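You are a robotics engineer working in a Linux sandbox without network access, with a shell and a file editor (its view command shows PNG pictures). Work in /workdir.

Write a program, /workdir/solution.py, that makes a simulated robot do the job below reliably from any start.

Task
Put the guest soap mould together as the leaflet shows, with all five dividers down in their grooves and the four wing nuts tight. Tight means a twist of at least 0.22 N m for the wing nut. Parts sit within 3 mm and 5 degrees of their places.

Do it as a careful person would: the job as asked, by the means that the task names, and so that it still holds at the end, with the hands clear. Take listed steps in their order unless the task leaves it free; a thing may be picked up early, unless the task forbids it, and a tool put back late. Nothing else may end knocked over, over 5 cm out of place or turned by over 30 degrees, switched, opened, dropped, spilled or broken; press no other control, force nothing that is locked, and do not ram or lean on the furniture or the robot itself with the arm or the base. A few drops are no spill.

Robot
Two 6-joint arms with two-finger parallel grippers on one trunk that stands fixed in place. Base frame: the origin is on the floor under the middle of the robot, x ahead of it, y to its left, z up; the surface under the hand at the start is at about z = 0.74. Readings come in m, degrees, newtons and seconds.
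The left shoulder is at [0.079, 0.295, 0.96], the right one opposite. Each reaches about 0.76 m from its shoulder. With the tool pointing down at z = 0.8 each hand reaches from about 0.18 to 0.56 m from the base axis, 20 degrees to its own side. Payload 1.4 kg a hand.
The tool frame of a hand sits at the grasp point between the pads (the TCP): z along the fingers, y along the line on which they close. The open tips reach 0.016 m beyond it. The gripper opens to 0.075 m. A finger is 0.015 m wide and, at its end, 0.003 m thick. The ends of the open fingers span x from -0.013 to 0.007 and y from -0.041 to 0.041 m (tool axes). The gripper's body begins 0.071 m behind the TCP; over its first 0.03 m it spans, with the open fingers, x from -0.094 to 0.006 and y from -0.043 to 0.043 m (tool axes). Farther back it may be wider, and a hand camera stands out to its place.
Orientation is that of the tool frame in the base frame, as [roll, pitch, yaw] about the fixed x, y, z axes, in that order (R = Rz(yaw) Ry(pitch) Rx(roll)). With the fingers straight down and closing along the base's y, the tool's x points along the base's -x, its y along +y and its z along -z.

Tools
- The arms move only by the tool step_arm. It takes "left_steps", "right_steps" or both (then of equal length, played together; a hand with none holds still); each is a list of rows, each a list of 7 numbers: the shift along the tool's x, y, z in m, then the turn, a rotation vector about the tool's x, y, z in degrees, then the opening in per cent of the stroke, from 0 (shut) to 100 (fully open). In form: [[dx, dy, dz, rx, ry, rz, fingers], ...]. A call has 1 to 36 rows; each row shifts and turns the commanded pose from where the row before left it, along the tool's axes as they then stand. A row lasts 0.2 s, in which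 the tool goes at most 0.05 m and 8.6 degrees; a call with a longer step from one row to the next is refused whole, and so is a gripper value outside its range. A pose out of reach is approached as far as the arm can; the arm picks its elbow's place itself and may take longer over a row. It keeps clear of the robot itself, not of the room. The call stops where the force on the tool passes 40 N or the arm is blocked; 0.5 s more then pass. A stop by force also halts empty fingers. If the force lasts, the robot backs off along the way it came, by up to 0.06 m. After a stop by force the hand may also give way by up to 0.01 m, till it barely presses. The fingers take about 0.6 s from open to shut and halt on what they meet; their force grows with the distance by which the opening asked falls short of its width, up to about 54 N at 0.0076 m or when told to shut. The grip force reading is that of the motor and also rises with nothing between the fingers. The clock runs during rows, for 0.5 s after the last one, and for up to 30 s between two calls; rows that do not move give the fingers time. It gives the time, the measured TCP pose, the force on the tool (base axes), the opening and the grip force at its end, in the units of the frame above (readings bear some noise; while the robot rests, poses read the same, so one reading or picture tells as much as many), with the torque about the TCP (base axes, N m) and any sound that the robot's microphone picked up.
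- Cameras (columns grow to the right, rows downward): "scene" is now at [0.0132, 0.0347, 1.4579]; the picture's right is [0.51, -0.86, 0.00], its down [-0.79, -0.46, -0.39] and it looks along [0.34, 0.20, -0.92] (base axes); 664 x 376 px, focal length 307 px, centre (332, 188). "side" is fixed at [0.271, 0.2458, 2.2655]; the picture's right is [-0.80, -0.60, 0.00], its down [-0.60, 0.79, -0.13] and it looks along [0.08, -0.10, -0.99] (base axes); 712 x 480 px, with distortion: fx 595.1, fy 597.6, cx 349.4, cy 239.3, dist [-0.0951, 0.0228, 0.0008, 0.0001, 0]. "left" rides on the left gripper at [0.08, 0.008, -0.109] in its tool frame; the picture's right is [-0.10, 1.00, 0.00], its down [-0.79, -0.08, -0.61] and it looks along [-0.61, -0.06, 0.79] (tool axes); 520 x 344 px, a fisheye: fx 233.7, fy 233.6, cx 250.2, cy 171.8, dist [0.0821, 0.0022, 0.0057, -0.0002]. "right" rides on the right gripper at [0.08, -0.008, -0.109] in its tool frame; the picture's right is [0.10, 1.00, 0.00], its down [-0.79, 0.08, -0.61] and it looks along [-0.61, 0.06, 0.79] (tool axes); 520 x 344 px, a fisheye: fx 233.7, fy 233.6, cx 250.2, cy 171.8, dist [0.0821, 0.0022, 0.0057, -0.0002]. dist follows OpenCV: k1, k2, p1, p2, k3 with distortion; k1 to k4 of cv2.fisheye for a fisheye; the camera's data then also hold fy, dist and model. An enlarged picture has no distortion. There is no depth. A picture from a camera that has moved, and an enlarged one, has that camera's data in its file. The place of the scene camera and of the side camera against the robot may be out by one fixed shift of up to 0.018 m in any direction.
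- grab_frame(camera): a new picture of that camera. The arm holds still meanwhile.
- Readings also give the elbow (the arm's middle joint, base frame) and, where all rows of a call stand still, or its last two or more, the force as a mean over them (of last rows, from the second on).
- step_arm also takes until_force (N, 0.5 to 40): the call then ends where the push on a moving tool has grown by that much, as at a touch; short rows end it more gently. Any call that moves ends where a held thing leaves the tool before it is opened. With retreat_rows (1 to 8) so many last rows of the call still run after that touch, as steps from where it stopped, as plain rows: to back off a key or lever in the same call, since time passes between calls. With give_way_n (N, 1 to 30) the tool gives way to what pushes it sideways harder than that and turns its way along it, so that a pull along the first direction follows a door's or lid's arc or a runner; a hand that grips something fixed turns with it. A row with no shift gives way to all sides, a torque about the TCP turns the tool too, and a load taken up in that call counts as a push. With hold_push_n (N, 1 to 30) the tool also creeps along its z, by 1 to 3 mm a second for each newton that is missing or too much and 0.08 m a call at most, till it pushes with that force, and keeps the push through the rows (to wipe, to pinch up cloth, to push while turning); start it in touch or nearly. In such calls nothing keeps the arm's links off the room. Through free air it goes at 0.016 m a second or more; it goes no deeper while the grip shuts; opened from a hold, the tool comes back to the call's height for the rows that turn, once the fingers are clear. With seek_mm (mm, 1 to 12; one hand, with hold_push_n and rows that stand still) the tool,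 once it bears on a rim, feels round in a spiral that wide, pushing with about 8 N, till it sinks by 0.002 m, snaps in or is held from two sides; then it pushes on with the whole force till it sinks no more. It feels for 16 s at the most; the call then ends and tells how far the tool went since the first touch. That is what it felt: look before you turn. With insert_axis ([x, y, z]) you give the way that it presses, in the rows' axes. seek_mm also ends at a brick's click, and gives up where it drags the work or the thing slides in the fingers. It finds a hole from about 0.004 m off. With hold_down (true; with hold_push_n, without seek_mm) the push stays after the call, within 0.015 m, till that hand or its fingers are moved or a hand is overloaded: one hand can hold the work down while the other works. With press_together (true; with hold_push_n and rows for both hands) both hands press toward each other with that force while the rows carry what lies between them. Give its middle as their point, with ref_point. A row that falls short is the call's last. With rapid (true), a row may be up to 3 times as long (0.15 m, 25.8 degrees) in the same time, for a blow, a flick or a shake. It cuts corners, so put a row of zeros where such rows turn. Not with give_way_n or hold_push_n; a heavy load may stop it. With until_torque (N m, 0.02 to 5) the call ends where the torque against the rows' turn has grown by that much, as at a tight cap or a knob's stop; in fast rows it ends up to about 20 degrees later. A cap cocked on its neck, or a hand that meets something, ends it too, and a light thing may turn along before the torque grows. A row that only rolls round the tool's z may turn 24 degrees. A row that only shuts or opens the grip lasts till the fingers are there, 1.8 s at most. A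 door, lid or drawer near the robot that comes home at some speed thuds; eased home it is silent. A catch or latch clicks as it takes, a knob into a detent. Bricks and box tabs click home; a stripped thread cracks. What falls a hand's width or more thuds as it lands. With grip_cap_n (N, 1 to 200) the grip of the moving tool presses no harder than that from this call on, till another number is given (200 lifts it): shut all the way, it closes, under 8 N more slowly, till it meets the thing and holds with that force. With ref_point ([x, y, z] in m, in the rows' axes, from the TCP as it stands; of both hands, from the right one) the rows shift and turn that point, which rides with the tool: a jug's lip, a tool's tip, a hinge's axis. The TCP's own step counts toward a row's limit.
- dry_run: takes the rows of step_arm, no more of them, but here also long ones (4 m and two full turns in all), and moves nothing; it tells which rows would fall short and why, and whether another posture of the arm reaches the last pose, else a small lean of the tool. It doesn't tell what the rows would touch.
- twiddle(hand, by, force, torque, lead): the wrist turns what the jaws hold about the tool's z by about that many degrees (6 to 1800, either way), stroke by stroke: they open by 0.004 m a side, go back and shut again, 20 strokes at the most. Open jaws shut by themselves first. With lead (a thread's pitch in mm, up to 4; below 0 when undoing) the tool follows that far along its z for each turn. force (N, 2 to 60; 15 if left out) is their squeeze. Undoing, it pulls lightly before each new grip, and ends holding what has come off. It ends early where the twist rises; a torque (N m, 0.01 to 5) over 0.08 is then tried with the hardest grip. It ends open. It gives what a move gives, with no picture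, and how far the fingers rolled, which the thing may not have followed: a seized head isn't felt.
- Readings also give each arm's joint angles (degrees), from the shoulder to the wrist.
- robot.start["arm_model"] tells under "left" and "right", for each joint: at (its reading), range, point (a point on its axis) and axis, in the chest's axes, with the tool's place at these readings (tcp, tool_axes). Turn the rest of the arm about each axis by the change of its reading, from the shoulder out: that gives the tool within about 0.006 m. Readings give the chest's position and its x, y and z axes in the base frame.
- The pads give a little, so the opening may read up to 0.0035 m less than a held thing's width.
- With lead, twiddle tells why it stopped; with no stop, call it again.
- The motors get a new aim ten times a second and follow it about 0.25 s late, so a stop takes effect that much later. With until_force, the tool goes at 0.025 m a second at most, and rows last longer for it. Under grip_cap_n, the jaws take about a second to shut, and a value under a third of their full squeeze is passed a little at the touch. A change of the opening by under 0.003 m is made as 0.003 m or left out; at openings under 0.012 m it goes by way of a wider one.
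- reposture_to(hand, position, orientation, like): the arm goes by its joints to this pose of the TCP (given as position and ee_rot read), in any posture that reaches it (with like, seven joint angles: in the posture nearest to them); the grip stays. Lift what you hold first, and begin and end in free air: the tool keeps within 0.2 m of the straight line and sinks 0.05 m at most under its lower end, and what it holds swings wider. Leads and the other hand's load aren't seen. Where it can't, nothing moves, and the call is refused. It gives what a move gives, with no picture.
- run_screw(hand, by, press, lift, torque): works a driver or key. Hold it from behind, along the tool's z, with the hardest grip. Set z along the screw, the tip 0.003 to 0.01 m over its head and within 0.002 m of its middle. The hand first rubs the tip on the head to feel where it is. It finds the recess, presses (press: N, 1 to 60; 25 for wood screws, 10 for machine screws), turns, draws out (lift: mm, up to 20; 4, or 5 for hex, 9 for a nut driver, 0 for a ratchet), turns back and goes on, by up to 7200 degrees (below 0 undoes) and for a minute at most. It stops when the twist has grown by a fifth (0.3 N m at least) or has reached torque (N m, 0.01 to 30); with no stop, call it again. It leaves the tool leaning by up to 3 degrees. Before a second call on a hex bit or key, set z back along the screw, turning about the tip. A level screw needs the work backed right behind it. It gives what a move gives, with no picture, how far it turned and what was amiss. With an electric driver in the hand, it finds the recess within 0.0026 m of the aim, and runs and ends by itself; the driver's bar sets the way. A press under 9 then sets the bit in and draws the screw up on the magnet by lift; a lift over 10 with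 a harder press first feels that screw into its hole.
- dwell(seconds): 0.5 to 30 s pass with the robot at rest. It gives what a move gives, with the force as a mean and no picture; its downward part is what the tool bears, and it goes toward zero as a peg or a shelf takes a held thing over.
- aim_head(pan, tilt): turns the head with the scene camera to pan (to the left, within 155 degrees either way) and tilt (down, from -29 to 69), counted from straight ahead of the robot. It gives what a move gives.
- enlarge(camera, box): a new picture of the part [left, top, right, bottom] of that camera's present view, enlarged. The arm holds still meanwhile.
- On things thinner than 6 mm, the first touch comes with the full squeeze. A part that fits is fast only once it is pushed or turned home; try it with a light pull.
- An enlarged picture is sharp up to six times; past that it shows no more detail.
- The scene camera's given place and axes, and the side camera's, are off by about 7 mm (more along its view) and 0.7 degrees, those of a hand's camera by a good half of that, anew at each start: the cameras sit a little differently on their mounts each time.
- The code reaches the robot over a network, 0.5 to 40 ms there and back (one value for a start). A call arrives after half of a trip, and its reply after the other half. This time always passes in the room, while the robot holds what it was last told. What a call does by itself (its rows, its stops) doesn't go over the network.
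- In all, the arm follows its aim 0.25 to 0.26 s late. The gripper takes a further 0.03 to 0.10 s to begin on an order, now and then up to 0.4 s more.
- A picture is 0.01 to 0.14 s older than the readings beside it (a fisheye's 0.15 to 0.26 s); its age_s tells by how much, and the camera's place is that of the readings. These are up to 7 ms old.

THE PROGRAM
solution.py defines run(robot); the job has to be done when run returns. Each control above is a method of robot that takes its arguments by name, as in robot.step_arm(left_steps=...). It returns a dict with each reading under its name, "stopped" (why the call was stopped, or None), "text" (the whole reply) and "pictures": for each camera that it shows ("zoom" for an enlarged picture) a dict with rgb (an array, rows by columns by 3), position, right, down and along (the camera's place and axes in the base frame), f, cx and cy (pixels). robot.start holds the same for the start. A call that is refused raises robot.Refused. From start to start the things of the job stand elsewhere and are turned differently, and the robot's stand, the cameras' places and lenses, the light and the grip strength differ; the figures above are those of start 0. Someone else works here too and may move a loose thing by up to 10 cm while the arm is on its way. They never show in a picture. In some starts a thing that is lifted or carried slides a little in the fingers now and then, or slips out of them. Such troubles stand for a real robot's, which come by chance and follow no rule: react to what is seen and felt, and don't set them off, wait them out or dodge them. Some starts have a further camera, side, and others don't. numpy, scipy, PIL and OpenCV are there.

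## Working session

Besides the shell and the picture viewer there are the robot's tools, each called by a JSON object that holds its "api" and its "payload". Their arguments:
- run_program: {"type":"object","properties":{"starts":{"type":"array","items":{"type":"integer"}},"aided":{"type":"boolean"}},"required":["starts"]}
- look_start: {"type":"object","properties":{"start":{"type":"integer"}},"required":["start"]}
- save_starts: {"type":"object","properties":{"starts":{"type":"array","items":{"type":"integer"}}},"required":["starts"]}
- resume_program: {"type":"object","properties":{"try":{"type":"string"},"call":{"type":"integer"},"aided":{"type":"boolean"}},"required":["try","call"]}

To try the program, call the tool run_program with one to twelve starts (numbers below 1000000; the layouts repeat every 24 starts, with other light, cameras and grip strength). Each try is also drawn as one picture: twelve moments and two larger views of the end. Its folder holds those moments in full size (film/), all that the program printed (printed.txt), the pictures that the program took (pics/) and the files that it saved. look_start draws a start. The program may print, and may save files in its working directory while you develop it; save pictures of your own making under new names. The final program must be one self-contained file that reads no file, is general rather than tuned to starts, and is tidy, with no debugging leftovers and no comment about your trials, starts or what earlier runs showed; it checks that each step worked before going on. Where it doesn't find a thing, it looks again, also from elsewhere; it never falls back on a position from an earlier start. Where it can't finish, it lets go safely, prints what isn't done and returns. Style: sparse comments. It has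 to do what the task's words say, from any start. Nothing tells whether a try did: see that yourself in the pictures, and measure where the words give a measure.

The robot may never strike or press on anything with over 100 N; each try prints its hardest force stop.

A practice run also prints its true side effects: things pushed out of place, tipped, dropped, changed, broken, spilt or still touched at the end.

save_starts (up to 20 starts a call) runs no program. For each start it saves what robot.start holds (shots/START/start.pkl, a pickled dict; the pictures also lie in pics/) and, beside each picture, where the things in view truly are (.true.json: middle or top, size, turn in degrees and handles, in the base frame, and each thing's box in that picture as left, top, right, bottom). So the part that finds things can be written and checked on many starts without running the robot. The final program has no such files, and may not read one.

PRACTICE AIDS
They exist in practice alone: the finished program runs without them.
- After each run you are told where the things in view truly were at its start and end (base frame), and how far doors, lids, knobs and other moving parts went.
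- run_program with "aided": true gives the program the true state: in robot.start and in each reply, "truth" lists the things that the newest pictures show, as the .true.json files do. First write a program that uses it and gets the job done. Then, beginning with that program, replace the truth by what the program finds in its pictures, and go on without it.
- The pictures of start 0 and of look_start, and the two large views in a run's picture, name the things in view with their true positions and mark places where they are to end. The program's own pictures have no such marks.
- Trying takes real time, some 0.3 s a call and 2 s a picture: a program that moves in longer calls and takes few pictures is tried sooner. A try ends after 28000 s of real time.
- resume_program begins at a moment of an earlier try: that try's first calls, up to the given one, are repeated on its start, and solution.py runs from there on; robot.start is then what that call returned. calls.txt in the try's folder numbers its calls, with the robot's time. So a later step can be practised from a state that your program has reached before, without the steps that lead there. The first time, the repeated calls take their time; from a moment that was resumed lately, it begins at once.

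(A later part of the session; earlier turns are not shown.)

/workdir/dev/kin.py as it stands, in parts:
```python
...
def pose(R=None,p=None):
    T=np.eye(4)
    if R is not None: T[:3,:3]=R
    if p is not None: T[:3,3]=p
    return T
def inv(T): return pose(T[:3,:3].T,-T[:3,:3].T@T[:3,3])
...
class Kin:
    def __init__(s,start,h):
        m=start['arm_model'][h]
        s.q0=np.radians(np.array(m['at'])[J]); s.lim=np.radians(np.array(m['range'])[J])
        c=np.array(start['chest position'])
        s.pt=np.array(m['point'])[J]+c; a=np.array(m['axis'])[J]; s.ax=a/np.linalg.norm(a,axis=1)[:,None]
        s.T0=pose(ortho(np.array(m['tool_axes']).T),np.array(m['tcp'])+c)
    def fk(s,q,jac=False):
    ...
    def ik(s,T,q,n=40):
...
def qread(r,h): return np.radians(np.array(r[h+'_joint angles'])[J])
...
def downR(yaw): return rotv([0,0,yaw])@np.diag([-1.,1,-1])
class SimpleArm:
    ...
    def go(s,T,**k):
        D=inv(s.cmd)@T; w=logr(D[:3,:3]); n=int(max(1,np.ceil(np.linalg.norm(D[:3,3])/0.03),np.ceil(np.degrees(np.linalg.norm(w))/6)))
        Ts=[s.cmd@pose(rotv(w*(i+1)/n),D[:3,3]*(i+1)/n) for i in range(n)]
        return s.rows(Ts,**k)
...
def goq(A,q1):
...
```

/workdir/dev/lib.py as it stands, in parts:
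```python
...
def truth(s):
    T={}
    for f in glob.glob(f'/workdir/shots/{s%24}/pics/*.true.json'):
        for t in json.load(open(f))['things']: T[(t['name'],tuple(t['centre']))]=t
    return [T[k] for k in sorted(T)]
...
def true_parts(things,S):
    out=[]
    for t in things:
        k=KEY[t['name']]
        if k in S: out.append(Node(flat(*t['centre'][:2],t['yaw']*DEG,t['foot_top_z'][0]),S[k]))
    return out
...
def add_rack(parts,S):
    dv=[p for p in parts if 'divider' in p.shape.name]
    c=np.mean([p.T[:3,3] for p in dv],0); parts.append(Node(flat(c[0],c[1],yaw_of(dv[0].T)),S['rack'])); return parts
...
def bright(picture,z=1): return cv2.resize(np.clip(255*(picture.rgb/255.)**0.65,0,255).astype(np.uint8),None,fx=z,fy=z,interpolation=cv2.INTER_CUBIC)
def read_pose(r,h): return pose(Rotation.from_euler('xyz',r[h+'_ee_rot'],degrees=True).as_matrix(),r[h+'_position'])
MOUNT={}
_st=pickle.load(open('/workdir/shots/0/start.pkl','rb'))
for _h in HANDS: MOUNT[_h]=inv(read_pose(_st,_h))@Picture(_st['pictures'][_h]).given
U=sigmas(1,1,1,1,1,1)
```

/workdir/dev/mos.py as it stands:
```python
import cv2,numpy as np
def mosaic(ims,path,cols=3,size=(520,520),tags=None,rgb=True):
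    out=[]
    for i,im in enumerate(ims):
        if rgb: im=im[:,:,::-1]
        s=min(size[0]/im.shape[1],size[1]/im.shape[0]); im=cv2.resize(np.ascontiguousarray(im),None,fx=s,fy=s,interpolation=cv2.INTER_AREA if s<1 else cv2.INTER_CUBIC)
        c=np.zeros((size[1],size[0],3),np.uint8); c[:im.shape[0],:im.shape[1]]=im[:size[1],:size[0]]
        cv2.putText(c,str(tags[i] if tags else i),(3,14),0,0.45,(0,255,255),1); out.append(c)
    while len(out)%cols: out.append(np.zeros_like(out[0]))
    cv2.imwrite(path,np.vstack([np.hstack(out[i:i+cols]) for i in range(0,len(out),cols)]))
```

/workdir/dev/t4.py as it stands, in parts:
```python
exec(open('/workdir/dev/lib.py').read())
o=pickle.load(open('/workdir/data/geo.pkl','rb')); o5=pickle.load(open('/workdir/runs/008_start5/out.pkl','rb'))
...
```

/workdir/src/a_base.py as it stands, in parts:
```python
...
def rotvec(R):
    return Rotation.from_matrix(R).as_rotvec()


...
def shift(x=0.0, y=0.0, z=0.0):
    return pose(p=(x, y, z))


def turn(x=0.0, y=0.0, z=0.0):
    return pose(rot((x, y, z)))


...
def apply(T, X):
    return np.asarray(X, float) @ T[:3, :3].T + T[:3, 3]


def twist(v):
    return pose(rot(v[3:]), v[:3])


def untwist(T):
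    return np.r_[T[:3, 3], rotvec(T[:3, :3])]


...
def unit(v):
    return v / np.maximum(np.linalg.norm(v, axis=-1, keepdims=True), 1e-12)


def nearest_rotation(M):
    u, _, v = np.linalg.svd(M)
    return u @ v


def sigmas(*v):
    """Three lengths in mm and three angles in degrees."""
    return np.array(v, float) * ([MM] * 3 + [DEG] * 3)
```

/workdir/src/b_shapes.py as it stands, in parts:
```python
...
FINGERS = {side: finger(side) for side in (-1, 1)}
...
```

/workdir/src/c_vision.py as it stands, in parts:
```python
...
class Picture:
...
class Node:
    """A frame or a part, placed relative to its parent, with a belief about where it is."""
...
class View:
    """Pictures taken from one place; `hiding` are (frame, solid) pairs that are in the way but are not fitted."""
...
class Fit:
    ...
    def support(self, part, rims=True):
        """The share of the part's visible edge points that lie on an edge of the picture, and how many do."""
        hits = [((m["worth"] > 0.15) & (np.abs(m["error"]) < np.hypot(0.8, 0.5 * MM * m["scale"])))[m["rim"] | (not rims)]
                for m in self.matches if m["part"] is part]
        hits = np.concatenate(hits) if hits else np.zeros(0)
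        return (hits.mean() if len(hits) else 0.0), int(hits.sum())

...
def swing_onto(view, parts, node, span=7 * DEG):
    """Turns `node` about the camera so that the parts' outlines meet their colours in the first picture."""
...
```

View /workdir/pics/a.png

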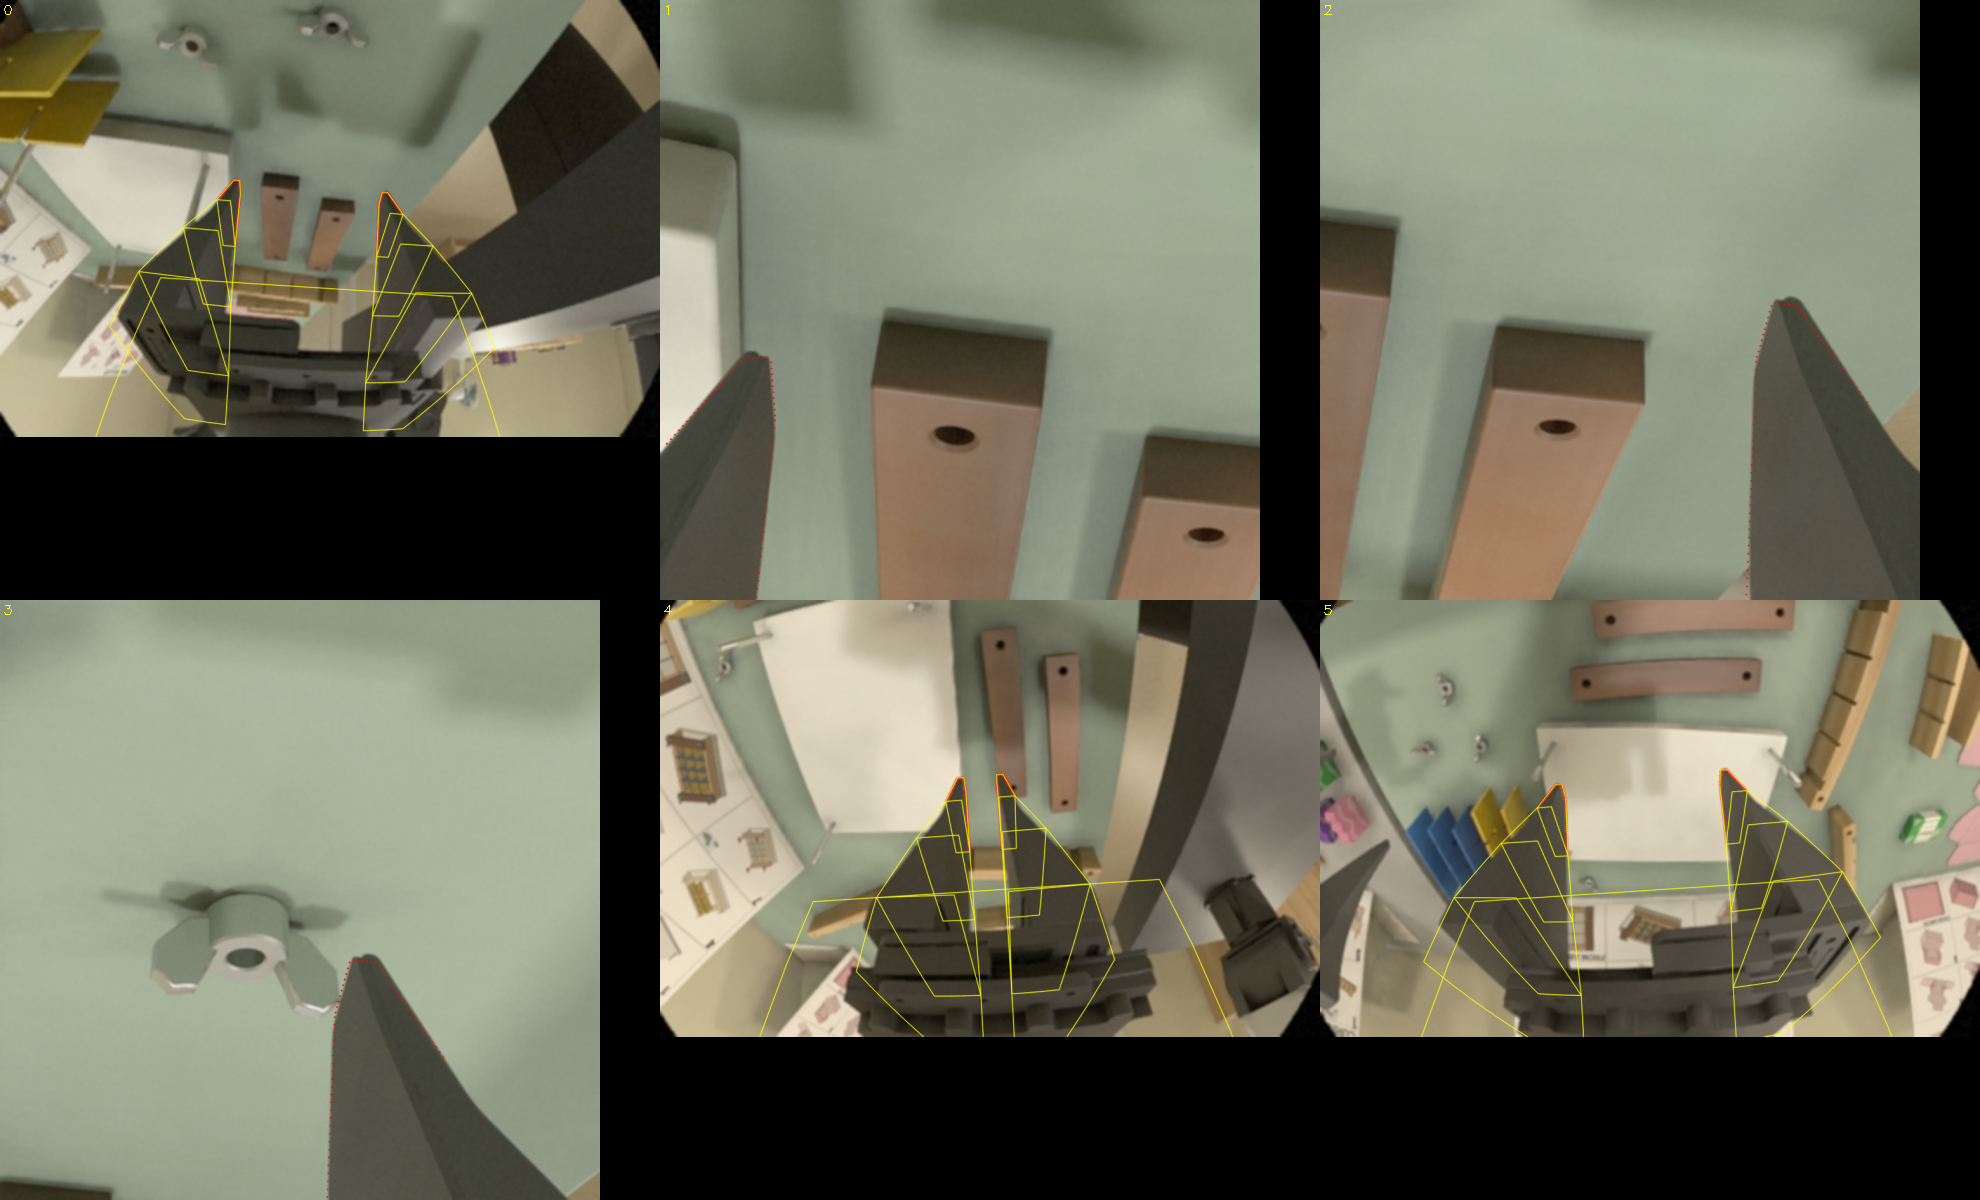

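```bash
cd /workdir; sed -i 's/^PALM = .*/PALM = box(-0.094, 0.006, -0.045, 0.045, -0.2, -0.064)/; s/^FINGER = .*/FINGER = [(16, -3, 5, 3), (-4, -23, 6, 6.5), (-26, -46, 6.5, 15), (-52, -75, 7, 24), (-75, -90, 7, 24)]/' src/b_shapes.py
cat > dev/t5.py <<'E'
exec(open('/workdir/dev/lib.py').read())
R={h:[] for h in HANDS}
for s in range(24):
    st=pickle.load(open(f'/workdir/shots/{s}/start.pkl','rb'))
    for h in HANDS:
        p=Picture(st['pictures'][h]); best=None
        for d in (-8,0,8):
            cam=Node(MOUNT[h]@shift(z=d*MM)); fs=[Node(shift(y=k*0.0749/2),FINGERS[k]) for k in (-1,1)]
            f=Fit([View(cam,[p])],fs,{cam:(sigmas(4,4,8,.3,.3,.3),MOUNT[h])},reaches=(5,3,2,1,0.5)); n=sum(f.support(x)[1] for x in fs)
            if best is None or n>best[0]: best=(n,untwist(inv(MOUNT[h])@cam.T)/U)
        R[h].append(np.r_[best[0],best[1][:3]])
for h in HANDS:
    r=np.array(R[h]); print(h,r.T.round(1)); ok=r[:,0]>100; print(r[ok].mean(0),r[ok].std(0))
d=pickle.load(open('/workdir/data/survey0.pkl','rb'))
from kin import Kin,qread
for h in HANDS:
    K=Kin(d['start'],h)
    a=np.array([untwist(inv(read_pose(r,h))@Picture(p).given)/U for hh,c,r,p in d['hand'] if hh==h]); print(a.mean(0),a.std(0))
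    a=np.array([untwist(inv(K.fk(qread(r,h)))@Picture(p).given)/U for hh,c,r,p in d['hand'] if hh==h]); print(a.mean(0),a.std(0))
    a=np.array([untwist(inv(K.fk(qread(r,h)))@read_pose(r,h))/U for hh,c,r,p in d['hand'] if hh==h]); print(a.mean(0),a.std(0))
r=d['hand'][0][2]; print(r['text']); print(repr(r['left_position']),r['left_ee_rot'],r['left_joint angles'],d['hand'][0][3]['position'].tolist(),d['hand'][0][3]['right'].tolist()); print(d['start']['arm_model']['left'])
E
python3 dev/t5.py
```

```text
left [[134.  132.  132.  130.  130.  130.  129.  120.  127.  129.  133.  131.  133.  123.  133.  134.  133.  132.  130.  123.  133.  133.  132.  121. ]
 [ -1.1   0.7  -2.8   0.3  -2.1  -0.3  -0.9   1.9  -1.1  -0.7   2.7  -2.1  -2.3  -0.1   2.   -0.    1.7  -2.3   0.7   1.   -3.    1.6   3.8   0.8]
 [  2.3  -0.6  -0.8   1.   -0.4  -0.9   0.3  -0.9   0.1   3.2  -3.2   2.8   2.2  -2.6  -3.2  -3.4  -0.3   0.1   1.6   1.1   2.1  -0.6   5.   -1.7]
 [ 10.2   8.9   5.1   0.6   7.5  -4.7  -1.    8.4  10.8  -0.9   2.6   2.1   6.6  -5.3  -4.9   0.8   4.9  -4.9   3.2  11.8  -3.8   4.8   9.3   0.3]]
[129.88  -0.06   0.13   3.02] [4.04 1.79 2.11 5.35]
right [[133.  123.  132.  111.  126.  119.  123.  126.  132.  121.  124.  109.   74.  111.  131.  120.  130.  129.  126.  123.  122.  125.  108.  112. ]
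 [  4.4   0.7   0.4  -0.7  -2.2   0.   -1.8   6.1  -0.6   2.7   2.7  -1.8  -0.5   2.3   0.    1.2   2.7   0.3   1.9   0.5   1.5   1.7   3.7   1.6]
 [ -1.5  -5.3   0.5  -1.8  -6.6  -5.    0.1  -1.4  -1.8  -2.2  -3.7  -0.5  -7.8  -0.1  -1.1  -3.5  -0.9  -3.2  -4.3  -4.3  -2.5  -1.   -1.6  -2.7]
 [ -7.1   1.4  -2.2  -5.4  -1.7  -0.5   1.3  -5.5  -8.7  -1.2  -2.8   1.   21.3   3.3   0.1  -1.9   3.   -3.5   1.8   4.8  -5.4  -5.   -0.2  -1.5]]
[122.43   1.19  -2.36  -1.56] [7.51 1.99 1.81 3.42]
[  80.26    7.62 -109.94  -28.4   -31.35   91.77] [0.47 0.53 0.21 0.08 0.1  0.04]
[  80.34    7.68 -109.94  -28.4   -31.35   91.77] [0.5  0.48 0.29 0.1  0.12 0.05]
[ 0.09  0.06  0.01 -0.    0.01  0.  ] [0.22 0.21 0.26 0.05 0.05 0.04]
[  79.49   -8.3  -109.94  -30.54  -27.7    81.12] [0.95 1.09 0.3  0.08 0.09 0.05]
[  79.34   -8.37 -109.9   -30.55  -27.69   81.12] [1.07 1.16 0.33 0.1  0.08 0.05]
[-0.15 -0.04  0.04 -0.01  0.   -0.01] [0.26 0.26 0.27 0.06 0.05 0.05]
clock: 13.3
left_position: [0.4559, 0.0591, 0.877]
left_ee_rot: [-180.0, 0.3, 58.5]
left_force: [-3.6, 3.0, -0.3]
left_torque: [-0.03, 0.01, -0.01]
left_gripper_width: 0.0749
left_grip_force: 0.2
left_joint angles: [36.6, 47.3, 0.0, 61.4, 71.2, 89.7, -84.8]
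left_elbow: [0.232, 0.1719, 1.1387]
right_position: [0.1182, -0.5209, 1.013]
right_ee_rot: [-179.3, -0.3, 105.6]
right_force: [0.5, 0.3, 0.1]
right_torque: [0.0, 0.01, 0.0]
right_gripper_width: 0.0749
right_grip_force: 0.1
right_joint angles: [-74.7, 0.7, 0.0, 96.5, 83.1, 90.7, -0.3]
right_elbow: [0.0658, -0.322, 1.2239]
left joints allow a turn about the tool's z of: [30.0, -210.0]
chest position: [-0.0001, 0.0001, 0.96]
chest axes: [[1.0, 0.0, 0.0], [0.0, 1.0, 0.0], [0.0, 0.0, 1.0]]
head pan, tilt: [14.9, 57.9]
[0.4559, 0.0591, 0.877] [-180.0, 0.3, 58.5] [36.6, 47.3, 0.0, 61.4, 71.2, 89.7, -84.8] [0.5038, 0.1235, 0.9867] [0.7978, -0.6029, -0.0002]
{'at': [14.81, 11.42, 0.0, 91.58, 76.78, 89.42, 14.68], 'range': [[-148.0, 173.0], [-88.0, 118.0], [0.0, 0.0], [2.0, 175.0], [-88.0, 88.0], [2.0, 178.0], [-118.0, 118.0]], 'point': [[0.06, 0.3, -0.0409], [0.0793, 0.2949, 0.0], [0.0793, 0.2949, 0.0], [0.1299, 0.2815, 0.2588], [0.3737, 0.217, 0.2621], [0.4122, 0.2069, 0.1882], [0.374, 0.2166, 0.1528]], 'axis': [[0.0, 0.0, -1.0], [0.2556, 0.9668, 0.0], [0.0, 0.0, 0.0], [0.2556, 0.9668, 0.0], [0.2556, 0.9668, 0.0], [0.9668, -0.2556, 0.0038], [-0.0011, 0.0108, 0.9999]], 'slides': [False, False, False, False, False, False, False], 'tcp': [0.3302, 0.2153, 0.0218], 'tool_axes': [[-1.0, 0.0022, -0.0011], [0.0022, 0.9999, -0.0108], [0.0011, -0.0108, -0.9999]]}
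```

```bash
cd /workdir; cat > dev/t2.py <<'E'
exec(open('/workdir/dev/lib.py').read())
res={}
for s in (0,2,4):
    d=pickle.load(open(f'/workdir/data/survey{s}.pkl','rb'))
    parts=add_rack([p for p in true_parts(truth(s),S) if p.shape.name!='wing nut'],S)
    full=Picture(d['full']); tiles=[Picture(t,full.hue) for t in d['tiles']]
    cam=Node(full.given.copy()); swing_onto(View(cam,[full]),parts,cam,3*DEG); v=View(cam,tiles)
    Fit([v],parts,{cam:sigmas(20,20,20,2,2,2)},reaches=(8,4,2))
    for p in parts:
        if 'wall' in p.shape.name and s==0:
            sc=[]
            for k in (0,1):
                f=Fit([v],[p],{p:sigmas(2,2,0.01,0.01,0.01,2)},parts,reaches=(2,1)); sc.append(f.support(p,False)[0]); p.T=p.T@turn(z=np.pi)
            print(np.array(sc))
    f=Fit([v],parts,{cam:sigmas(20,20,20,2,2,2),**{p:sigmas(1,1,0.01,0.01,0.01,1) for p in parts}},reaches=(3,2,1,0.5))
    print(s,untwist(inv(full.given)@cam.T)/U,np.array([f.support(p)[0] for p in parts]))
    out=[]; mount={}
    for h in HANDS:
        pics=[Picture(x[3]) for x in d['hand'] if x[0]==h]
        c=Node(MOUNT[h].copy()); fs=[Node(shift(y=k*0.0749/2),FINGERS[k]) for k in (-1,1)]
        Fit([View(c,pics)],fs,{c:sigmas(4,4,8,.01,.01,.01)},reaches=(5,3,2,1,0.5)); mount[h]=c.T; print(untwist(inv(MOUNT[h])@c.T)/U)
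    for i,(h,cmd,r,shot) in enumerate(d['hand']):
        pic=Picture(shot); tool=Node(read_pose(r,h)); c=Node(mount[h],parent=tool)
        hv=View(c,[pic],[(Node(shift(y=k*0.0749/2),parent=tool),so) for k in (-1,1) for so in FINGERS[k].solids]+[(tool,PALM)])
        swing_onto(hv,parts,tool)
        g=Fit([hv],parts,{tool:sigmas(20,20,20,5,5,5)},reaches=(10,6,4,2,1,0.5))
        n=sum(g.support(p)[1] for p in parts); tot=sum(m['rim'].sum() for m in g.matches)
        out.append((h,cmd,r,tool.T,g.cov,n,tot))
    print(np.array([o[5]/o[6] for o in out]))
    res[s]=(d['start'],out,mount)
pickle.dump(res,open('/workdir/data/handfits.pkl','wb'))
E
time python3 dev/t2.py
cat > dev/an2.py <<'E'
exec(open('/workdir/dev/lib.py').read())
from kin import Kin,qread
res=pickle.load(open('/workdir/data/handfits.pkl','rb'))
def feats(K,q,qc):
    T,Jm,P=K.fk(q,True)
    # gravity torque from point masses
    m=[(2,(P[1]+P[2])/2,1.2),(3,(P[2]+P[3])/2,0.9),(4,(P[3]+P[4])/2,0.45),(5,P[5],0.4),(6,T[:3,3]-T[:3,2]*0.09-T[:3,0]*0.03,0.7)]
    tau=np.array([sum(Jm[3:,i]@np.cross(c-P[i],[0,0,-9.81*w]) for k,c,w in m if k>i) for i in range(6)])
    base=np.zeros((6,6)); base[:3,:3]=np.eye(3); base[3:,3:]=np.eye(3); base[:3,3:]=np.cross(np.eye(3),T[:3,3]-P[0]).T
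    R=np.kron(np.eye(2),T[:3,:3])
    return dict(off=(Jm,[2*DEG]*6),base=(base,sigmas(3,3,2,.2,.2,.3)),tool=(R,sigmas(1,1,1,.5,.5,.5)),sag=(Jm*tau,[0.5*DEG]*6),
                gain=(Jm*(q-np.radians([0,30,70,75,90,0])),[0.02]*6),back=(Jm*np.clip((qc-q)/(0.2*DEG),-1,1),[0.3*DEG]*6),sin=(np.hstack([Jm*np.sin(q),Jm*np.cos(q)]),[1*DEG]*12),sin2=(np.hstack([Jm*np.sin(2*q),Jm*np.cos(2*q)]),[0.5*DEG]*12),
                link=(np.hstack([np.array([np.r_[unit(P[i+1]-P[i]),0,0,0] for i in (1,2,3,4)]).T]),[2*MM]*4))
for use in (['off','base','tool'],['off','base','tool','sag'],['off','base','tool','sag','gain'],['off','base','tool','sag','back'],['off','base','tool','sag','back','gain'],['off','base','tool','sag','back','sin'],['off','base','tool','sag','back','link','sin','sin2','gain']):
  print(use); RR=[]
  for s,(st,out,mount) in res.items():
    for h in HANDS:
        K=Kin(st,h); A=[];y=[];W=[]
        for hh,cmd,r,T,cov,n,tot in out:
            if hh!=h or n<0.6*tot or n<300: continue
            Tr=read_pose(r,h); q=K.ik(Tr,qread(r,h)); F=feats(K,q,K.ik(cmd,q))
            A.append(np.hstack([F[k][0]*F[k][1] for k in use])); y.append(np.r_[T[:3,3]-Tr[:3,3],rotvec(T[:3,:3]@Tr[:3,:3].T)])
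        A=np.array(A);y=np.array(y); w=1/sigmas(.7,.7,.7,.2,.2,.2); Aw=(A*w[:,None]).reshape(-1,A.shape[2])
        x=np.linalg.solve(Aw.T@Aw+np.eye(Aw.shape[1]),Aw.T@(y*w).ravel()); e=(y-A@x)/U; RR.append(e)
        if len(use)==5 and 'back' in use:
            x=x*np.concatenate([F[k][1] for k in use]); print(s,h,len(y),'raw',(y/U).mean(0).round(1),'off',x[:6]/DEG,'sag',x[18:24]/DEG,'back',x[24:]/DEG)
  print('   rms',np.vstack(RR).std(0))
E
python3 dev/an2.py
```

```text
[0.77 0.73]
[0.88 0.71]
[0.94 0.69]
[0.86 0.83]
0 [-9.98  1.57 -7.5  -0.46 -0.39  0.33] [0.88 0.91 0.83 0.88 0.71 0.84 1.   0.93 0.96 0.97 0.97 0.87 0.74]
[-1.24  2.4  10.27 -0.   -0.    0.  ]
[ 4.55 -1.35 -7.48 -0.    0.   -0.  ]
[0.94 0.89 0.79 0.85 0.82 0.74 0.7  0.82 0.7  0.75 0.84 0.86 0.65 0.86 0.86 0.88 0.62 0.78 0.77 0.7  0.7  0.76 0.91 0.77 0.75 0.8  0.8  0.75 0.82 0.9  0.74 0.71 0.7  0.81 0.87 0.72 0.89 0.81 0.79
 0.86 0.68 0.7  0.75 0.75 0.75 0.75 0.77 0.76]
2 [  7.62 -19.17  -6.81   0.77  -0.57   0.26] [0.94 0.99 0.82 0.88 0.75 0.75 1.   0.83 0.83 0.86 0.93 0.81 0.94]
[-2.97 -0.72  5.03 -0.   -0.   -0.  ]
[ 0.38  0.64 -2.28 -0.   -0.   -0.  ]
[0.89 0.72 0.77 0.82 0.72 0.7  0.75 0.79 0.76 0.76 0.79 0.85 0.78 0.82 0.8  0.86 0.74 0.84 0.72 0.76 0.7  0.78 0.79 0.88 0.68 0.95 0.8  0.77 0.86 0.79 0.86 0.85 0.82 0.86 0.76 0.8  0.72 0.76 0.73
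 0.81 0.75 0.92 0.82 0.67 0.87 0.76 0.73 0.92]
4 [ -8.52  -8.79 -20.38  -0.18   0.11  -0.55] [0.84 0.97 0.99 0.89 0.73 0.69 0.97 0.95 0.91 0.72 0.93 0.8  0.95]
[-2.14 -0.24  7.43 -0.    0.   -0.  ]
[-2.21 -6.86 -1.7  -0.   -0.   -0.  ]
[0.79 0.75 0.88 0.73 0.69 0.69 0.85 0.79 0.84 0.76 0.76 0.73 0.82 0.83 0.72 0.76 0.69 0.76 0.75 0.68 0.73 0.74 0.74 0.92 0.75 0.71 0.76 0.86 0.9  0.84 0.87 0.61 0.54 0.86 0.86 0.56 0.69 0.68 0.73
 0.75 0.75 0.64 0.83 0.75 0.69 0.95 0.69 0.86]
['off', 'base', 'tool']
   rms [1.55 2.13 1.17 0.36 0.37 0.8 ]
['off', 'base', 'tool', 'sag']
   rms [1.52 1.99 1.06 0.29 0.37 0.8 ]
['off', 'base', 'tool', 'sag', 'gain']
   rms [1.4  1.67 0.97 0.28 0.31 0.64]
['off', 'base', 'tool', 'sag', 'back']
0 left 24 raw [ 0.8  2.6  0.3  1.  -0.5  2.6] off [ 0.11  0.19 -0.45  0.46  0.84  2.65] sag [ 0.    0.06 -0.02  0.63  1.05  0.01] back [-0.37 -0.15 -0.12 -0.14 -0.07 -0.82]
0 right 24 raw [-0.4 -2.1 -0.9 -0.1  0.3  4.2] off [-0.52 -0.61 -2.5   0.86 -0.63 -4.49] sag [0.   0.03 0.64 0.72 1.43 0.01] back [-0.4  -0.16 -0.21 -0.1  -0.19 -1.1 ]
2 left 23 raw [ 0.4  1.6 -0.   0.4 -0.1  1.6] off [ 0.01 -0.86  0.92 -0.12 -0.01  1.6 ] sag [ 0.    0.06 -0.01  0.85  0.76 -0.01] back [-0.26 -0.08 -0.08 -0.09 -0.09 -0.39]
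2 right 23 raw [ 1.2 -8.  -1.7 -2.   2.4 -4.5] off [-0.   -0.1  -0.44  2.95  0.54  4.41] sag [ 0.    0.02  0.18  0.61  0.77 -0.  ] back [-0.29 -0.03 -0.01 -0.07 -0.08 -0.56]
4 left 23 raw [ 0.3  1.5  0.9 -0.7 -0.5  5.5] off [-0.34 -0.38 -0.65 -1.07 -0.73  4.98] sag [ 0.    0.05  0.23 -0.09  0.54  0.  ] back [-0.18 -0.12 -0.07 -0.07 -0.09 -0.37]
4 right 19 raw [-0.3  1.3  0.8 -0.4 -1.6  0.6] off [ 0.28 -0.92  0.94 -0.62  0.82 -0.4 ] sag [ 0.    0.06 -0.19  1.35  1.61  0.01] back [-0.19 -0.06 -0.04 -0.05 -0.15 -0.52]
   rms [1.34 1.49 0.98 0.27 0.32 0.41]
['off', 'base', 'tool', 'sag', 'back', 'gain']
   rms [1.27 1.37 0.9  0.26 0.29 0.39]
['off', 'base', 'tool', 'sag', 'back', 'sin']
   rms [1.25 1.34 0.89 0.27 0.29 0.38]
['off', 'base', 'tool', 'sag', 'back', 'link', 'sin', 'sin2', 'gain']
   rms [1.22 1.29 0.84 0.26 0.28 0.36]
real	2m1.383s
user	1m49.498s
sys	0m13.531s
```

```bash
cd /workdir; cat > solution.py <<'E'
import sys,pickle,os
sys.path.insert(0,'/workdir/dev')
from kin import *
def run(robot):
    L=SimpleArm(robot,'left'); out=[]
    q=L.K.ik(pose(downR(0.5),[0.38,0.2,0.90]),np.radians([0,30,70,80,90,0])); goq(L,q)
    for j in range(6):
        st=0.5 if j==5 else 0.35
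        for d in [-4*st]+[st]*8+[-st]*8:
            q[j]+=np.radians(d); r=L.rows([L.K.fk(q)]*3); r.pop('pictures',0)
            out.append((j,q.copy(),r,robot.grab_frame(camera='left')['pictures']['left']))
        q[j]+=np.radians(4*st)
    pickle.dump(({k:v for k,v in robot.start.items() if k!='pictures'},out),open('/workdir/data/hyst.pkl','wb'))
E
cat > dev/an3.py <<'E'
exec(open('/workdir/dev/lib.py').read())
from kin import Kin,qread
st,out=pickle.load(open('/workdir/data/hyst.pkl','rb')); K=Kin(st,'left')
mount=pickle.load(open('/workdir/data/handfits.pkl','rb'))[0][2]['left']
parts=add_rack([p for p in true_parts(truth(0),S) if p.shape.name!='wing nut'],S)
tool=Node(read_pose(out[0][2],'left')); c=Node(mount,parent=tool); hid=[(Node(shift(y=k*0.0749/2),parent=tool),so) for k in (-1,1) for so in FINGERS[k].solids]+[(tool,PALM)]
rows=[]
for i,(j,qc,r,shot) in enumerate(out):
    hv=View(c,[Picture(shot)],hid); q=K.ik(read_pose(r,'left'),qread(r,'left'))
    if i==0:
        swing_onto(hv,parts,tool); Fit([hv],parts,{tool:sigmas(20,20,20,5,5,5)},reaches=(10,6,4,2,1,0.5)); Fit([hv],parts,{p:sigmas(1,1,.01,.01,.01,1) for p in parts},reaches=(2,1,0.5)); qt=K.ik(tool.T,q); qp=q
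    tool.T=K.fk(qt+q-qp); f=Fit([hv],parts,{tool:sigmas(20,20,20,5,5,5)},reaches=(5,3,1,0.5))
    qt=K.ik(tool.T,q); qp=q; rows.append(np.r_[j,qc,q,qt])
rows=np.array(rows); np.save('/workdir/data/hyst.npy',rows)
for j in range(6):
    r=rows[rows[:,0]==j][:,1:]/DEG; print('joint',j+1); print(' cmd ',r[:,j]-r[0,j]); print(' read',r[:,6+j]-r[0,j]); print(' t-r ',r[:,12+j]-r[:,6+j]); print('  others sd',(r[:,12:]-r[:,6:12]).std(0))
E
```

```text
(no output)
```

{"api": "run_program", "payload": {"starts": [0]}}

```text
start 0: the program ran to its end; ended at 123 s after 205 calls; force stops 0; side effects: none; picture: runs/014_start0/film.png
truly, at the start (base frame, m): mould base middle [0.442, 0.121, 0.783], turned -95.0 degrees; long mould wall middle [0.577, 0.408, 0.761], turned 26.0 degrees; short mould wall middle [0.306, 0.439, 0.761], turned -172.0 degrees; clamp bar middle [0.252, 0.156, 0.747], turned -87.0 degrees; long mould wall middle [0.32, 0.311, 0.761], turned 173.0 degrees; short mould wall middle [0.288, 0.5, 0.761], turned 3.0 degrees; clamp bar middle [0.307, 0.13, 0.747], turned -89.0 degrees; long divider middle [0.501, -0.039, 0.771], turned -1.0 degrees; long divider middle [0.5, -0.074, 0.771], turned -1.0 degrees; short divider middle [0.5, -0.109, 0.771], turned -1.0 degrees; short divider middle [0.499, -0.144, 0.771], turned -1.0 degrees; short divider middle [0.499, -0.179, 0.771], turned -1.0 degrees; wing nut middle [0.361, -0.067, 0.749], turned 155.0 degrees; wing nut middle [0.355, -0.139, 0.749], turned -99.0 degrees; wing nut middle [0.581, 0.019, 0.749], turned -132.0 degrees; wing nut middle [0.294, -0.086, 0.749], turned -4.0 degrees
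truly, at the end (base frame, m): mould base middle [0.442, 0.121, 0.783], turned -95.0 degrees; long mould wall middle [0.577, 0.408, 0.761], turned 26.0 degrees; short mould wall middle [0.306, 0.439, 0.761], turned -172.0 degrees; clamp bar middle [0.252, 0.156, 0.747], turned -87.0 degrees; long mould wall middle [0.32, 0.311, 0.761], turned 173.0 degrees; short mould wall middle [0.288, 0.5, 0.761], turned 3.0 degrees; clamp bar middle [0.307, 0.13, 0.747], turned -89.0 degrees; long divider middle [0.501, -0.039, 0.771], turned -1.0 degrees; long divider middle [0.5, -0.074, 0.771], turned -1.0 degrees; short divider middle [0.5, -0.109, 0.771], turned -1.0 degrees; short divider middle [0.499, -0.144, 0.771], turned -1.0 degrees; short divider middle [0.499, -0.179, 0.771], turned -1.0 degrees; wing nut middle [0.361, -0.067, 0.749], turned 155.0 degrees; wing nut middle [0.355, -0.139, 0.749], turned -99.0 degrees; wing nut middle [0.581, 0.019, 0.749], turned -132.0 degrees; wing nut middle [0.294, -0.086, 0.749], turned -4.0 degrees
```

```bash
cd /workdir; python3 dev/an3.py
```

```text
joint 1
 cmd  [0.   0.35 0.7  1.05 1.4  1.75 2.1  2.45 2.8  2.45 2.1  1.75 1.4  1.05 0.7  0.35 0.  ]
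 read [0.36 0.41 0.6  0.8  1.14 1.68 1.99 2.19 2.5  2.43 2.22 1.96 1.62 1.31 0.91 0.61 0.11]
 t-r  [ 0.15  0.1  -0.08 -0.11 -0.1  -0.04 -0.11 -0.08 -0.09 -0.02  0.19  0.25  0.25  0.2   0.26  0.19  0.23]
  others sd [0.15 0.05 0.07 0.04 0.05 0.04]
joint 2
 cmd  [0.   0.35 0.7  1.05 1.4  1.75 2.1  2.45 2.8  2.45 2.1  1.75 1.4  1.05 0.7  0.35 0.  ]
 read [1.12 1.12 1.2  1.22 1.17 1.39 1.55 1.56 2.42 2.4  2.36 2.39 2.4  1.69 1.72 1.15 1.14]
 t-r  [-0.45 -0.46 -0.56 -0.61 -0.52 -0.65 -0.62 -0.64 -0.56 -0.55 -0.49 -0.5  -0.56 -0.49 -0.49 -0.57 -0.56]
  others sd [0.03 0.06 0.06 0.06 0.04 0.03]
joint 3
 cmd  [0.   0.35 0.7  1.05 1.4  1.75 2.1  2.45 2.8  2.45 2.1  1.75 1.4  1.05 0.7  0.35 0.  ]
 read [0.45 0.4  0.46 1.05 1.29 1.77 1.85 2.3  2.62 2.62 2.29 1.77 1.75 1.45 1.   0.67 0.1 ]
 t-r  [0.59 0.66 0.61 0.55 0.57 0.54 0.65 0.59 0.47 0.47 0.58 0.6  0.53 0.72 0.61 0.66 0.8 ]
  others sd [0.03 0.06 0.08 0.06 0.03 0.04]
joint 4
 cmd  [0.   0.35 0.7  1.05 1.4  1.75 2.1  2.45 2.8  2.45 2.1  1.75 1.4  1.05 0.7  0.35 0.  ]
 read [0.72 0.53 0.84 0.8  1.01 1.06 1.99 2.12 2.25 2.39 2.42 2.   1.92 1.2  1.27 0.59 0.67]
 t-r  [-0.47 -0.39 -0.54 -0.49 -0.61 -0.51 -0.59 -0.57 -0.51 -0.45 -0.5  -0.53 -0.44 -0.36 -0.43 -0.38 -0.46]
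  others sd [0.05 0.05 0.06 0.07 0.03 0.05]
joint 5
 cmd  [0.   0.35 0.7  1.05 1.4  1.75 2.1  2.45 2.8  2.45 2.1  1.75 1.4  1.05 0.7  0.35 0.  ]
 read [0.29 0.36 0.36 0.86 0.86 1.14 1.5  1.79 2.01 2.   1.94 1.87 1.87 1.23 1.23 0.67 0.67]
 t-r  [1.2  1.12 1.11 0.99 0.99 1.02 0.95 0.95 0.97 0.98 1.04 1.08 1.08 1.12 1.12 1.16 1.16]
  others sd [0.05 0.03 0.04 0.05 0.08 0.03]
joint 6
 cmd  [0.  0.5 1.  1.5 2.  2.5 3.  3.5 4.  3.5 3.  2.5 2.  1.5 1.  0.5 0. ]
 read [0.39 0.42 0.75 0.97 1.66 2.02 2.65 3.36 3.38 3.38 3.25 3.17 2.8  2.26 1.73 1.28 0.72]
 t-r  [2.93 2.89 2.87 2.87 2.88 2.78 2.84 2.81 2.86 2.86 2.88 2.94 2.9  2.91 2.9  2.95 2.97]
  others sd [0.03 0.03 0.03 0.03 0.02 0.05]
```

```bash
cd /workdir
cat > src/d_chain.py <<'E'


# ---------------------------------------------------------------- kinematics

def reading_pose(reply, hand):
    return pose(Rotation.from_euler("xyz", reply[hand + "_ee_rot"], degrees=True).as_matrix(), reply[hand + "_position"])


class Chain:
    """One arm's geometry. The angles are swing, shoulder, elbow (0 when straight), wrist pitch, wrist roll and twist."""

    def __init__(self, start, hand):
        model, used = start["arm_model"][hand], [0, 1, 3, 4, 5, 6]
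        chest = np.array(start["chest position"])
        P, last = np.array(model["point"])[used] + chest, unit(np.array(model["axis"][6]))
        tool = pose(nearest_rotation(np.array(model["tool_axes"]).T), chest + model["tcp"])
        wrist = P[5] + last * ((P[4] - P[5]) @ last)
        self.root = np.r_[P[0, :2], P[1, 2]]
        self.offset = np.linalg.norm(P[1, :2] - P[0, :2])
        self.links = np.linalg.norm(np.diff([P[1], P[2], P[3], wrist], axis=0), axis=1)
        self.hand = -apply(inv(tool), wrist) * (1, 0, 1)
        self.limits = np.radians(model["range"])[used]
        self.limits[1:4] += (self.angles(tool) - np.radians(model["at"])[used])[1:4, None]
        self.limits[[0, 4, 5]] -= self.limits[[0, 4, 5]].mean(1, keepdims=True)

    def frames(self, q):
        """The tool's pose, and a point and the axis of each joint."""
        out, side = np.array([np.cos(q[0]), np.sin(q[0]), 0]), np.array([-np.sin(q[0]), np.cos(q[0]), 0])
        pitch = np.cumsum(q[1:4])
        steps = self.links[:, None] * (np.outer(np.sin(pitch), out) + np.outer(np.cos(pitch), UP))
        P = np.cumsum(np.vstack([self.root, self.offset * out, steps, np.zeros(3)]), 0)
        W = rot(q[0] * UP) @ rot((0, pitch[2], 0))
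        R = W @ rot((q[4], 0, 0)) @ rot(q[5] * UP)
        return pose(R, P[5] + R @ self.hand), P, np.array([UP, side, side, side, W[:, 0], R[:, 2]])

    def pose(self, q):
        return self.frames(q)[0]

    def solve(self, T):
        """The angles for any number of poses, and how much reach is left over in metres."""
        R = T[..., :3, :3]
        wrist = T[..., :3, 3] - R @ self.hand - self.root
        swing = np.arctan2(wrist[..., 1], wrist[..., 0])
        c, s = np.cos(swing)[..., None], np.sin(swing)[..., None]
        out, side = c * R[..., 0, :] + s * R[..., 1, :], c * R[..., 1, :] - s * R[..., 0, :]
        pitch = np.arctan2(out[..., 2], R[..., 2, 2]) % (2 * np.pi)
        a, b, w = self.links
        r = np.hypot(wrist[..., 0], wrist[..., 1]) - self.offset - w * np.sin(pitch)
        z = wrist[..., 2] - w * np.cos(pitch)
        elbow = np.arccos(np.clip((r * r + z * z - a * a - b * b) / (2 * a * b), -1, 1))
        shoulder = np.arctan2(r, z) - np.arctan2(b * np.sin(elbow), a + b * np.cos(elbow))
        q = [swing, shoulder, elbow, pitch - shoulder - elbow, -np.arcsin(np.clip(side[..., 2], -1, 1)),
             np.arctan2(side[..., 0], side[..., 1])]
        return np.stack(q, -1), a + b - np.hypot(r, z)

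    def angles(self, T):
        return self.solve(T)[0]
E
python3 - <<'E'
exec(open('/workdir/dev/lib.py').read())
d=pickle.load(open('/workdir/data/survey2.pkl','rb'))
for h in HANDS:
    C=Chain(d['start'],h); print(C.root,C.offset,C.links*1e3,C.hand*1e3,(C.limits/DEG).T)
    a=np.array([C.angles(reading_pose(r,h))/DEG-np.array(r[h+'_joint angles'])[[0,1,3,4,5,6]]*([-1,1,1,1,-1,-1] if h=='left' else [1,1,1,1,1,1]) for hh,c,r,p in d['hand'] if hh==h]); print(a.mean(0),a.std(0))
    T=reading_pose(d['hand'][3][2],h); print(np.abs(C.pose(C.angles(T))-T).max())
E
cat > solution.py <<'E'
exec(open('/workdir/dev/lib.py').read())
from kin import SimpleArm
def run(robot):
    L=SimpleArm(robot,'left'); C=Chain(robot.start,'left'); out=[]
    F=np.array([.3,.8,.45,.4,.4,.45])*DEG; sg=np.array([1,1,-1,-1,1,1]); rng=np.random.default_rng(0)
    for P in ([0.40,0.1,0.88],[0.33,0.25,0.88]):
        T=pose(rot((0,0,0.8))@np.diag([-1.,1,-1]),P); L.go(T); q0=C.angles(T)
        for v in range(5):
            for k in range(10):
                q=q0+rng.uniform(-1,1,6)*0.4*DEG; c=q+sg*F
                if v==0: path=[c-sg*(2*F+1*DEG)]*2+[c]
                if v==1: path=[c-sg*(2*F+0.5*DEG)]*2+[c]
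                if v==2: path=[c-sg*(2*F+2*DEG)]*2+[c-sg*1.0*DEG,c]
                if v==3: path=[q+F*a*(-1)**i for i,a in enumerate(np.linspace(3,0.8,10))]+[q]
                if v==4: path=[q+F*a*(-1)**(i//2) for i,a in enumerate(np.repeat(np.linspace(2.2,0.9,7),2))]+[q]
                r=L.rows([C.pose(x) for x in path]); Tr=reading_pose(r,'left')
                out.append(np.r_[v,(C.angles(Tr)-q)/DEG,(Tr[:3,3]-C.pose(q)[:3,3])/MM])
    out=np.array(out).reshape(-1,10,10)
    for o in out: print(int(o[0,0]),o[:,1:].mean(0),o[:,1:].std(0))
E
```

```text
[0.06 0.3  0.96] 0.020012246250733588 [263.98 252.31  73.98] [ 44.05   0.   166.39] [[-160.5   -88.01  -11.77  -74.23  -88.   -118.  ]
 [ 160.5   117.99  161.23  101.77   88.    118.  ]]
[  0.    -0.05 -13.71  13.76  89.99  -0.  ] [0.03 0.05 0.06 0.06 0.04 0.04]
2.220446049250313e-16
[ 0.06 -0.3   0.96] 0.02000024999843752 [263.97 252.24  74.01] [ 44.02   0.   166.33] [[-160.5   -87.99  -11.79  -74.22  -88.   -118.  ]
 [ 160.5   118.01  161.21  101.78   88.    118.  ]]
[  0.01  -0.02 -13.74  13.78 -89.99   0.01] [0.03 0.05 0.06 0.06 0.04 0.05]
8.291978215169138e-16
```

{"api": "run_program", "payload": {"starts": [0]}}

```text
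start 0: the program crashed; ended at 39 s after 32 calls; force stops 0; side effects: none; picture: runs/015_start0/film.png
truly, at the start (base frame, m): mould base middle [0.442, 0.121, 0.783], turned -95.0 degrees; long mould wall middle [0.577, 0.408, 0.761], turned 26.0 degrees; short mould wall middle [0.306, 0.439, 0.761], turned -172.0 degrees; clamp bar middle [0.252, 0.156, 0.747], turned -87.0 degrees; long mould wall middle [0.32, 0.311, 0.761], turned 173.0 degrees; short mould wall middle [0.288, 0.5, 0.761], turned 3.0 degrees; clamp bar middle [0.307, 0.13, 0.747], turned -89.0 degrees; long divider middle [0.501, -0.039, 0.771], turned -1.0 degrees; long divider middle [0.5, -0.074, 0.771], turned -1.0 degrees; short divider middle [0.5, -0.109, 0.771], turned -1.0 degrees; short divider middle [0.499, -0.144, 0.771], turned -1.0 degrees; short divider middle [0.499, -0.179, 0.771], turned -1.0 degrees; wing nut middle [0.361, -0.067, 0.749], turned 155.0 degrees; wing nut middle [0.355, -0.139, 0.749], turned -99.0 degrees; wing nut middle [0.581, 0.019, 0.749], turned -132.0 degrees; wing nut middle [0.294, -0.086, 0.749], turned -4.0 degrees
truly, at the end (base frame, m): mould base middle [0.442, 0.121, 0.783], turned -95.0 degrees; long mould wall middle [0.577, 0.408, 0.761], turned 26.0 degrees; short mould wall middle [0.306, 0.439, 0.761], turned -172.0 degrees; clamp bar middle [0.252, 0.156, 0.747], turned -87.0 degrees; long mould wall middle [0.32, 0.311, 0.761], turned 173.0 degrees; short mould wall middle [0.288, 0.5, 0.761], turned 3.0 degrees; clamp bar middle [0.307, 0.13, 0.747], turned -89.0 degrees; long divider middle [0.501, -0.039, 0.771], turned -1.0 degrees; long divider middle [0.5, -0.074, 0.771], turned -1.0 degrees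; short divider middle [0.5, -0.109, 0.771], turned -1.0 degrees; short divider middle [0.499, -0.144, 0.771], turned -1.0 degrees; short divider middle [0.499, -0.179, 0.771], turned -1.0 degrees; wing nut middle [0.361, -0.067, 0.749], turned 155.0 degrees; wing nut middle [0.355, -0.139, 0.749], turned -99.0 degrees; wing nut middle [0.581, 0.019, 0.749], turned -132.0 degrees; wing nut middle [0.294, -0.086, 0.749], turned -4.0 degrees
Traceback (most recent call last):
  File "solution.py", line 16, in run
    r=L.rows([C.pose(x) for x in path]); Tr=reading_pose(r,'left')
  File "/workdir/dev/kin.py", line 57, in rows
    s.last=s.r.step_arm(**{s.h+'_steps':rows},**k)
           ~~~~~~~~~~~~^^^^^^^^^^^^^^^^^^^^^^^^^^^
Refused: row 2 steps farther than a row can; nothing moved
```

```bash
cd /workdir; python3 - <<'E'
s=open('solution.py').read()
s=s.replace("[c-sg*(2*F+2*DEG)]*2+[c-sg*1.0*DEG,c]","[c-sg*(2*F+1.5*DEG)]*2+[c-sg*0.8*DEG,c-sg*0.3*DEG,c]").replace("q+F*a","q+sg*F*a")
open('solution.py','w').write(s)
E
```

```text
(no output)
```

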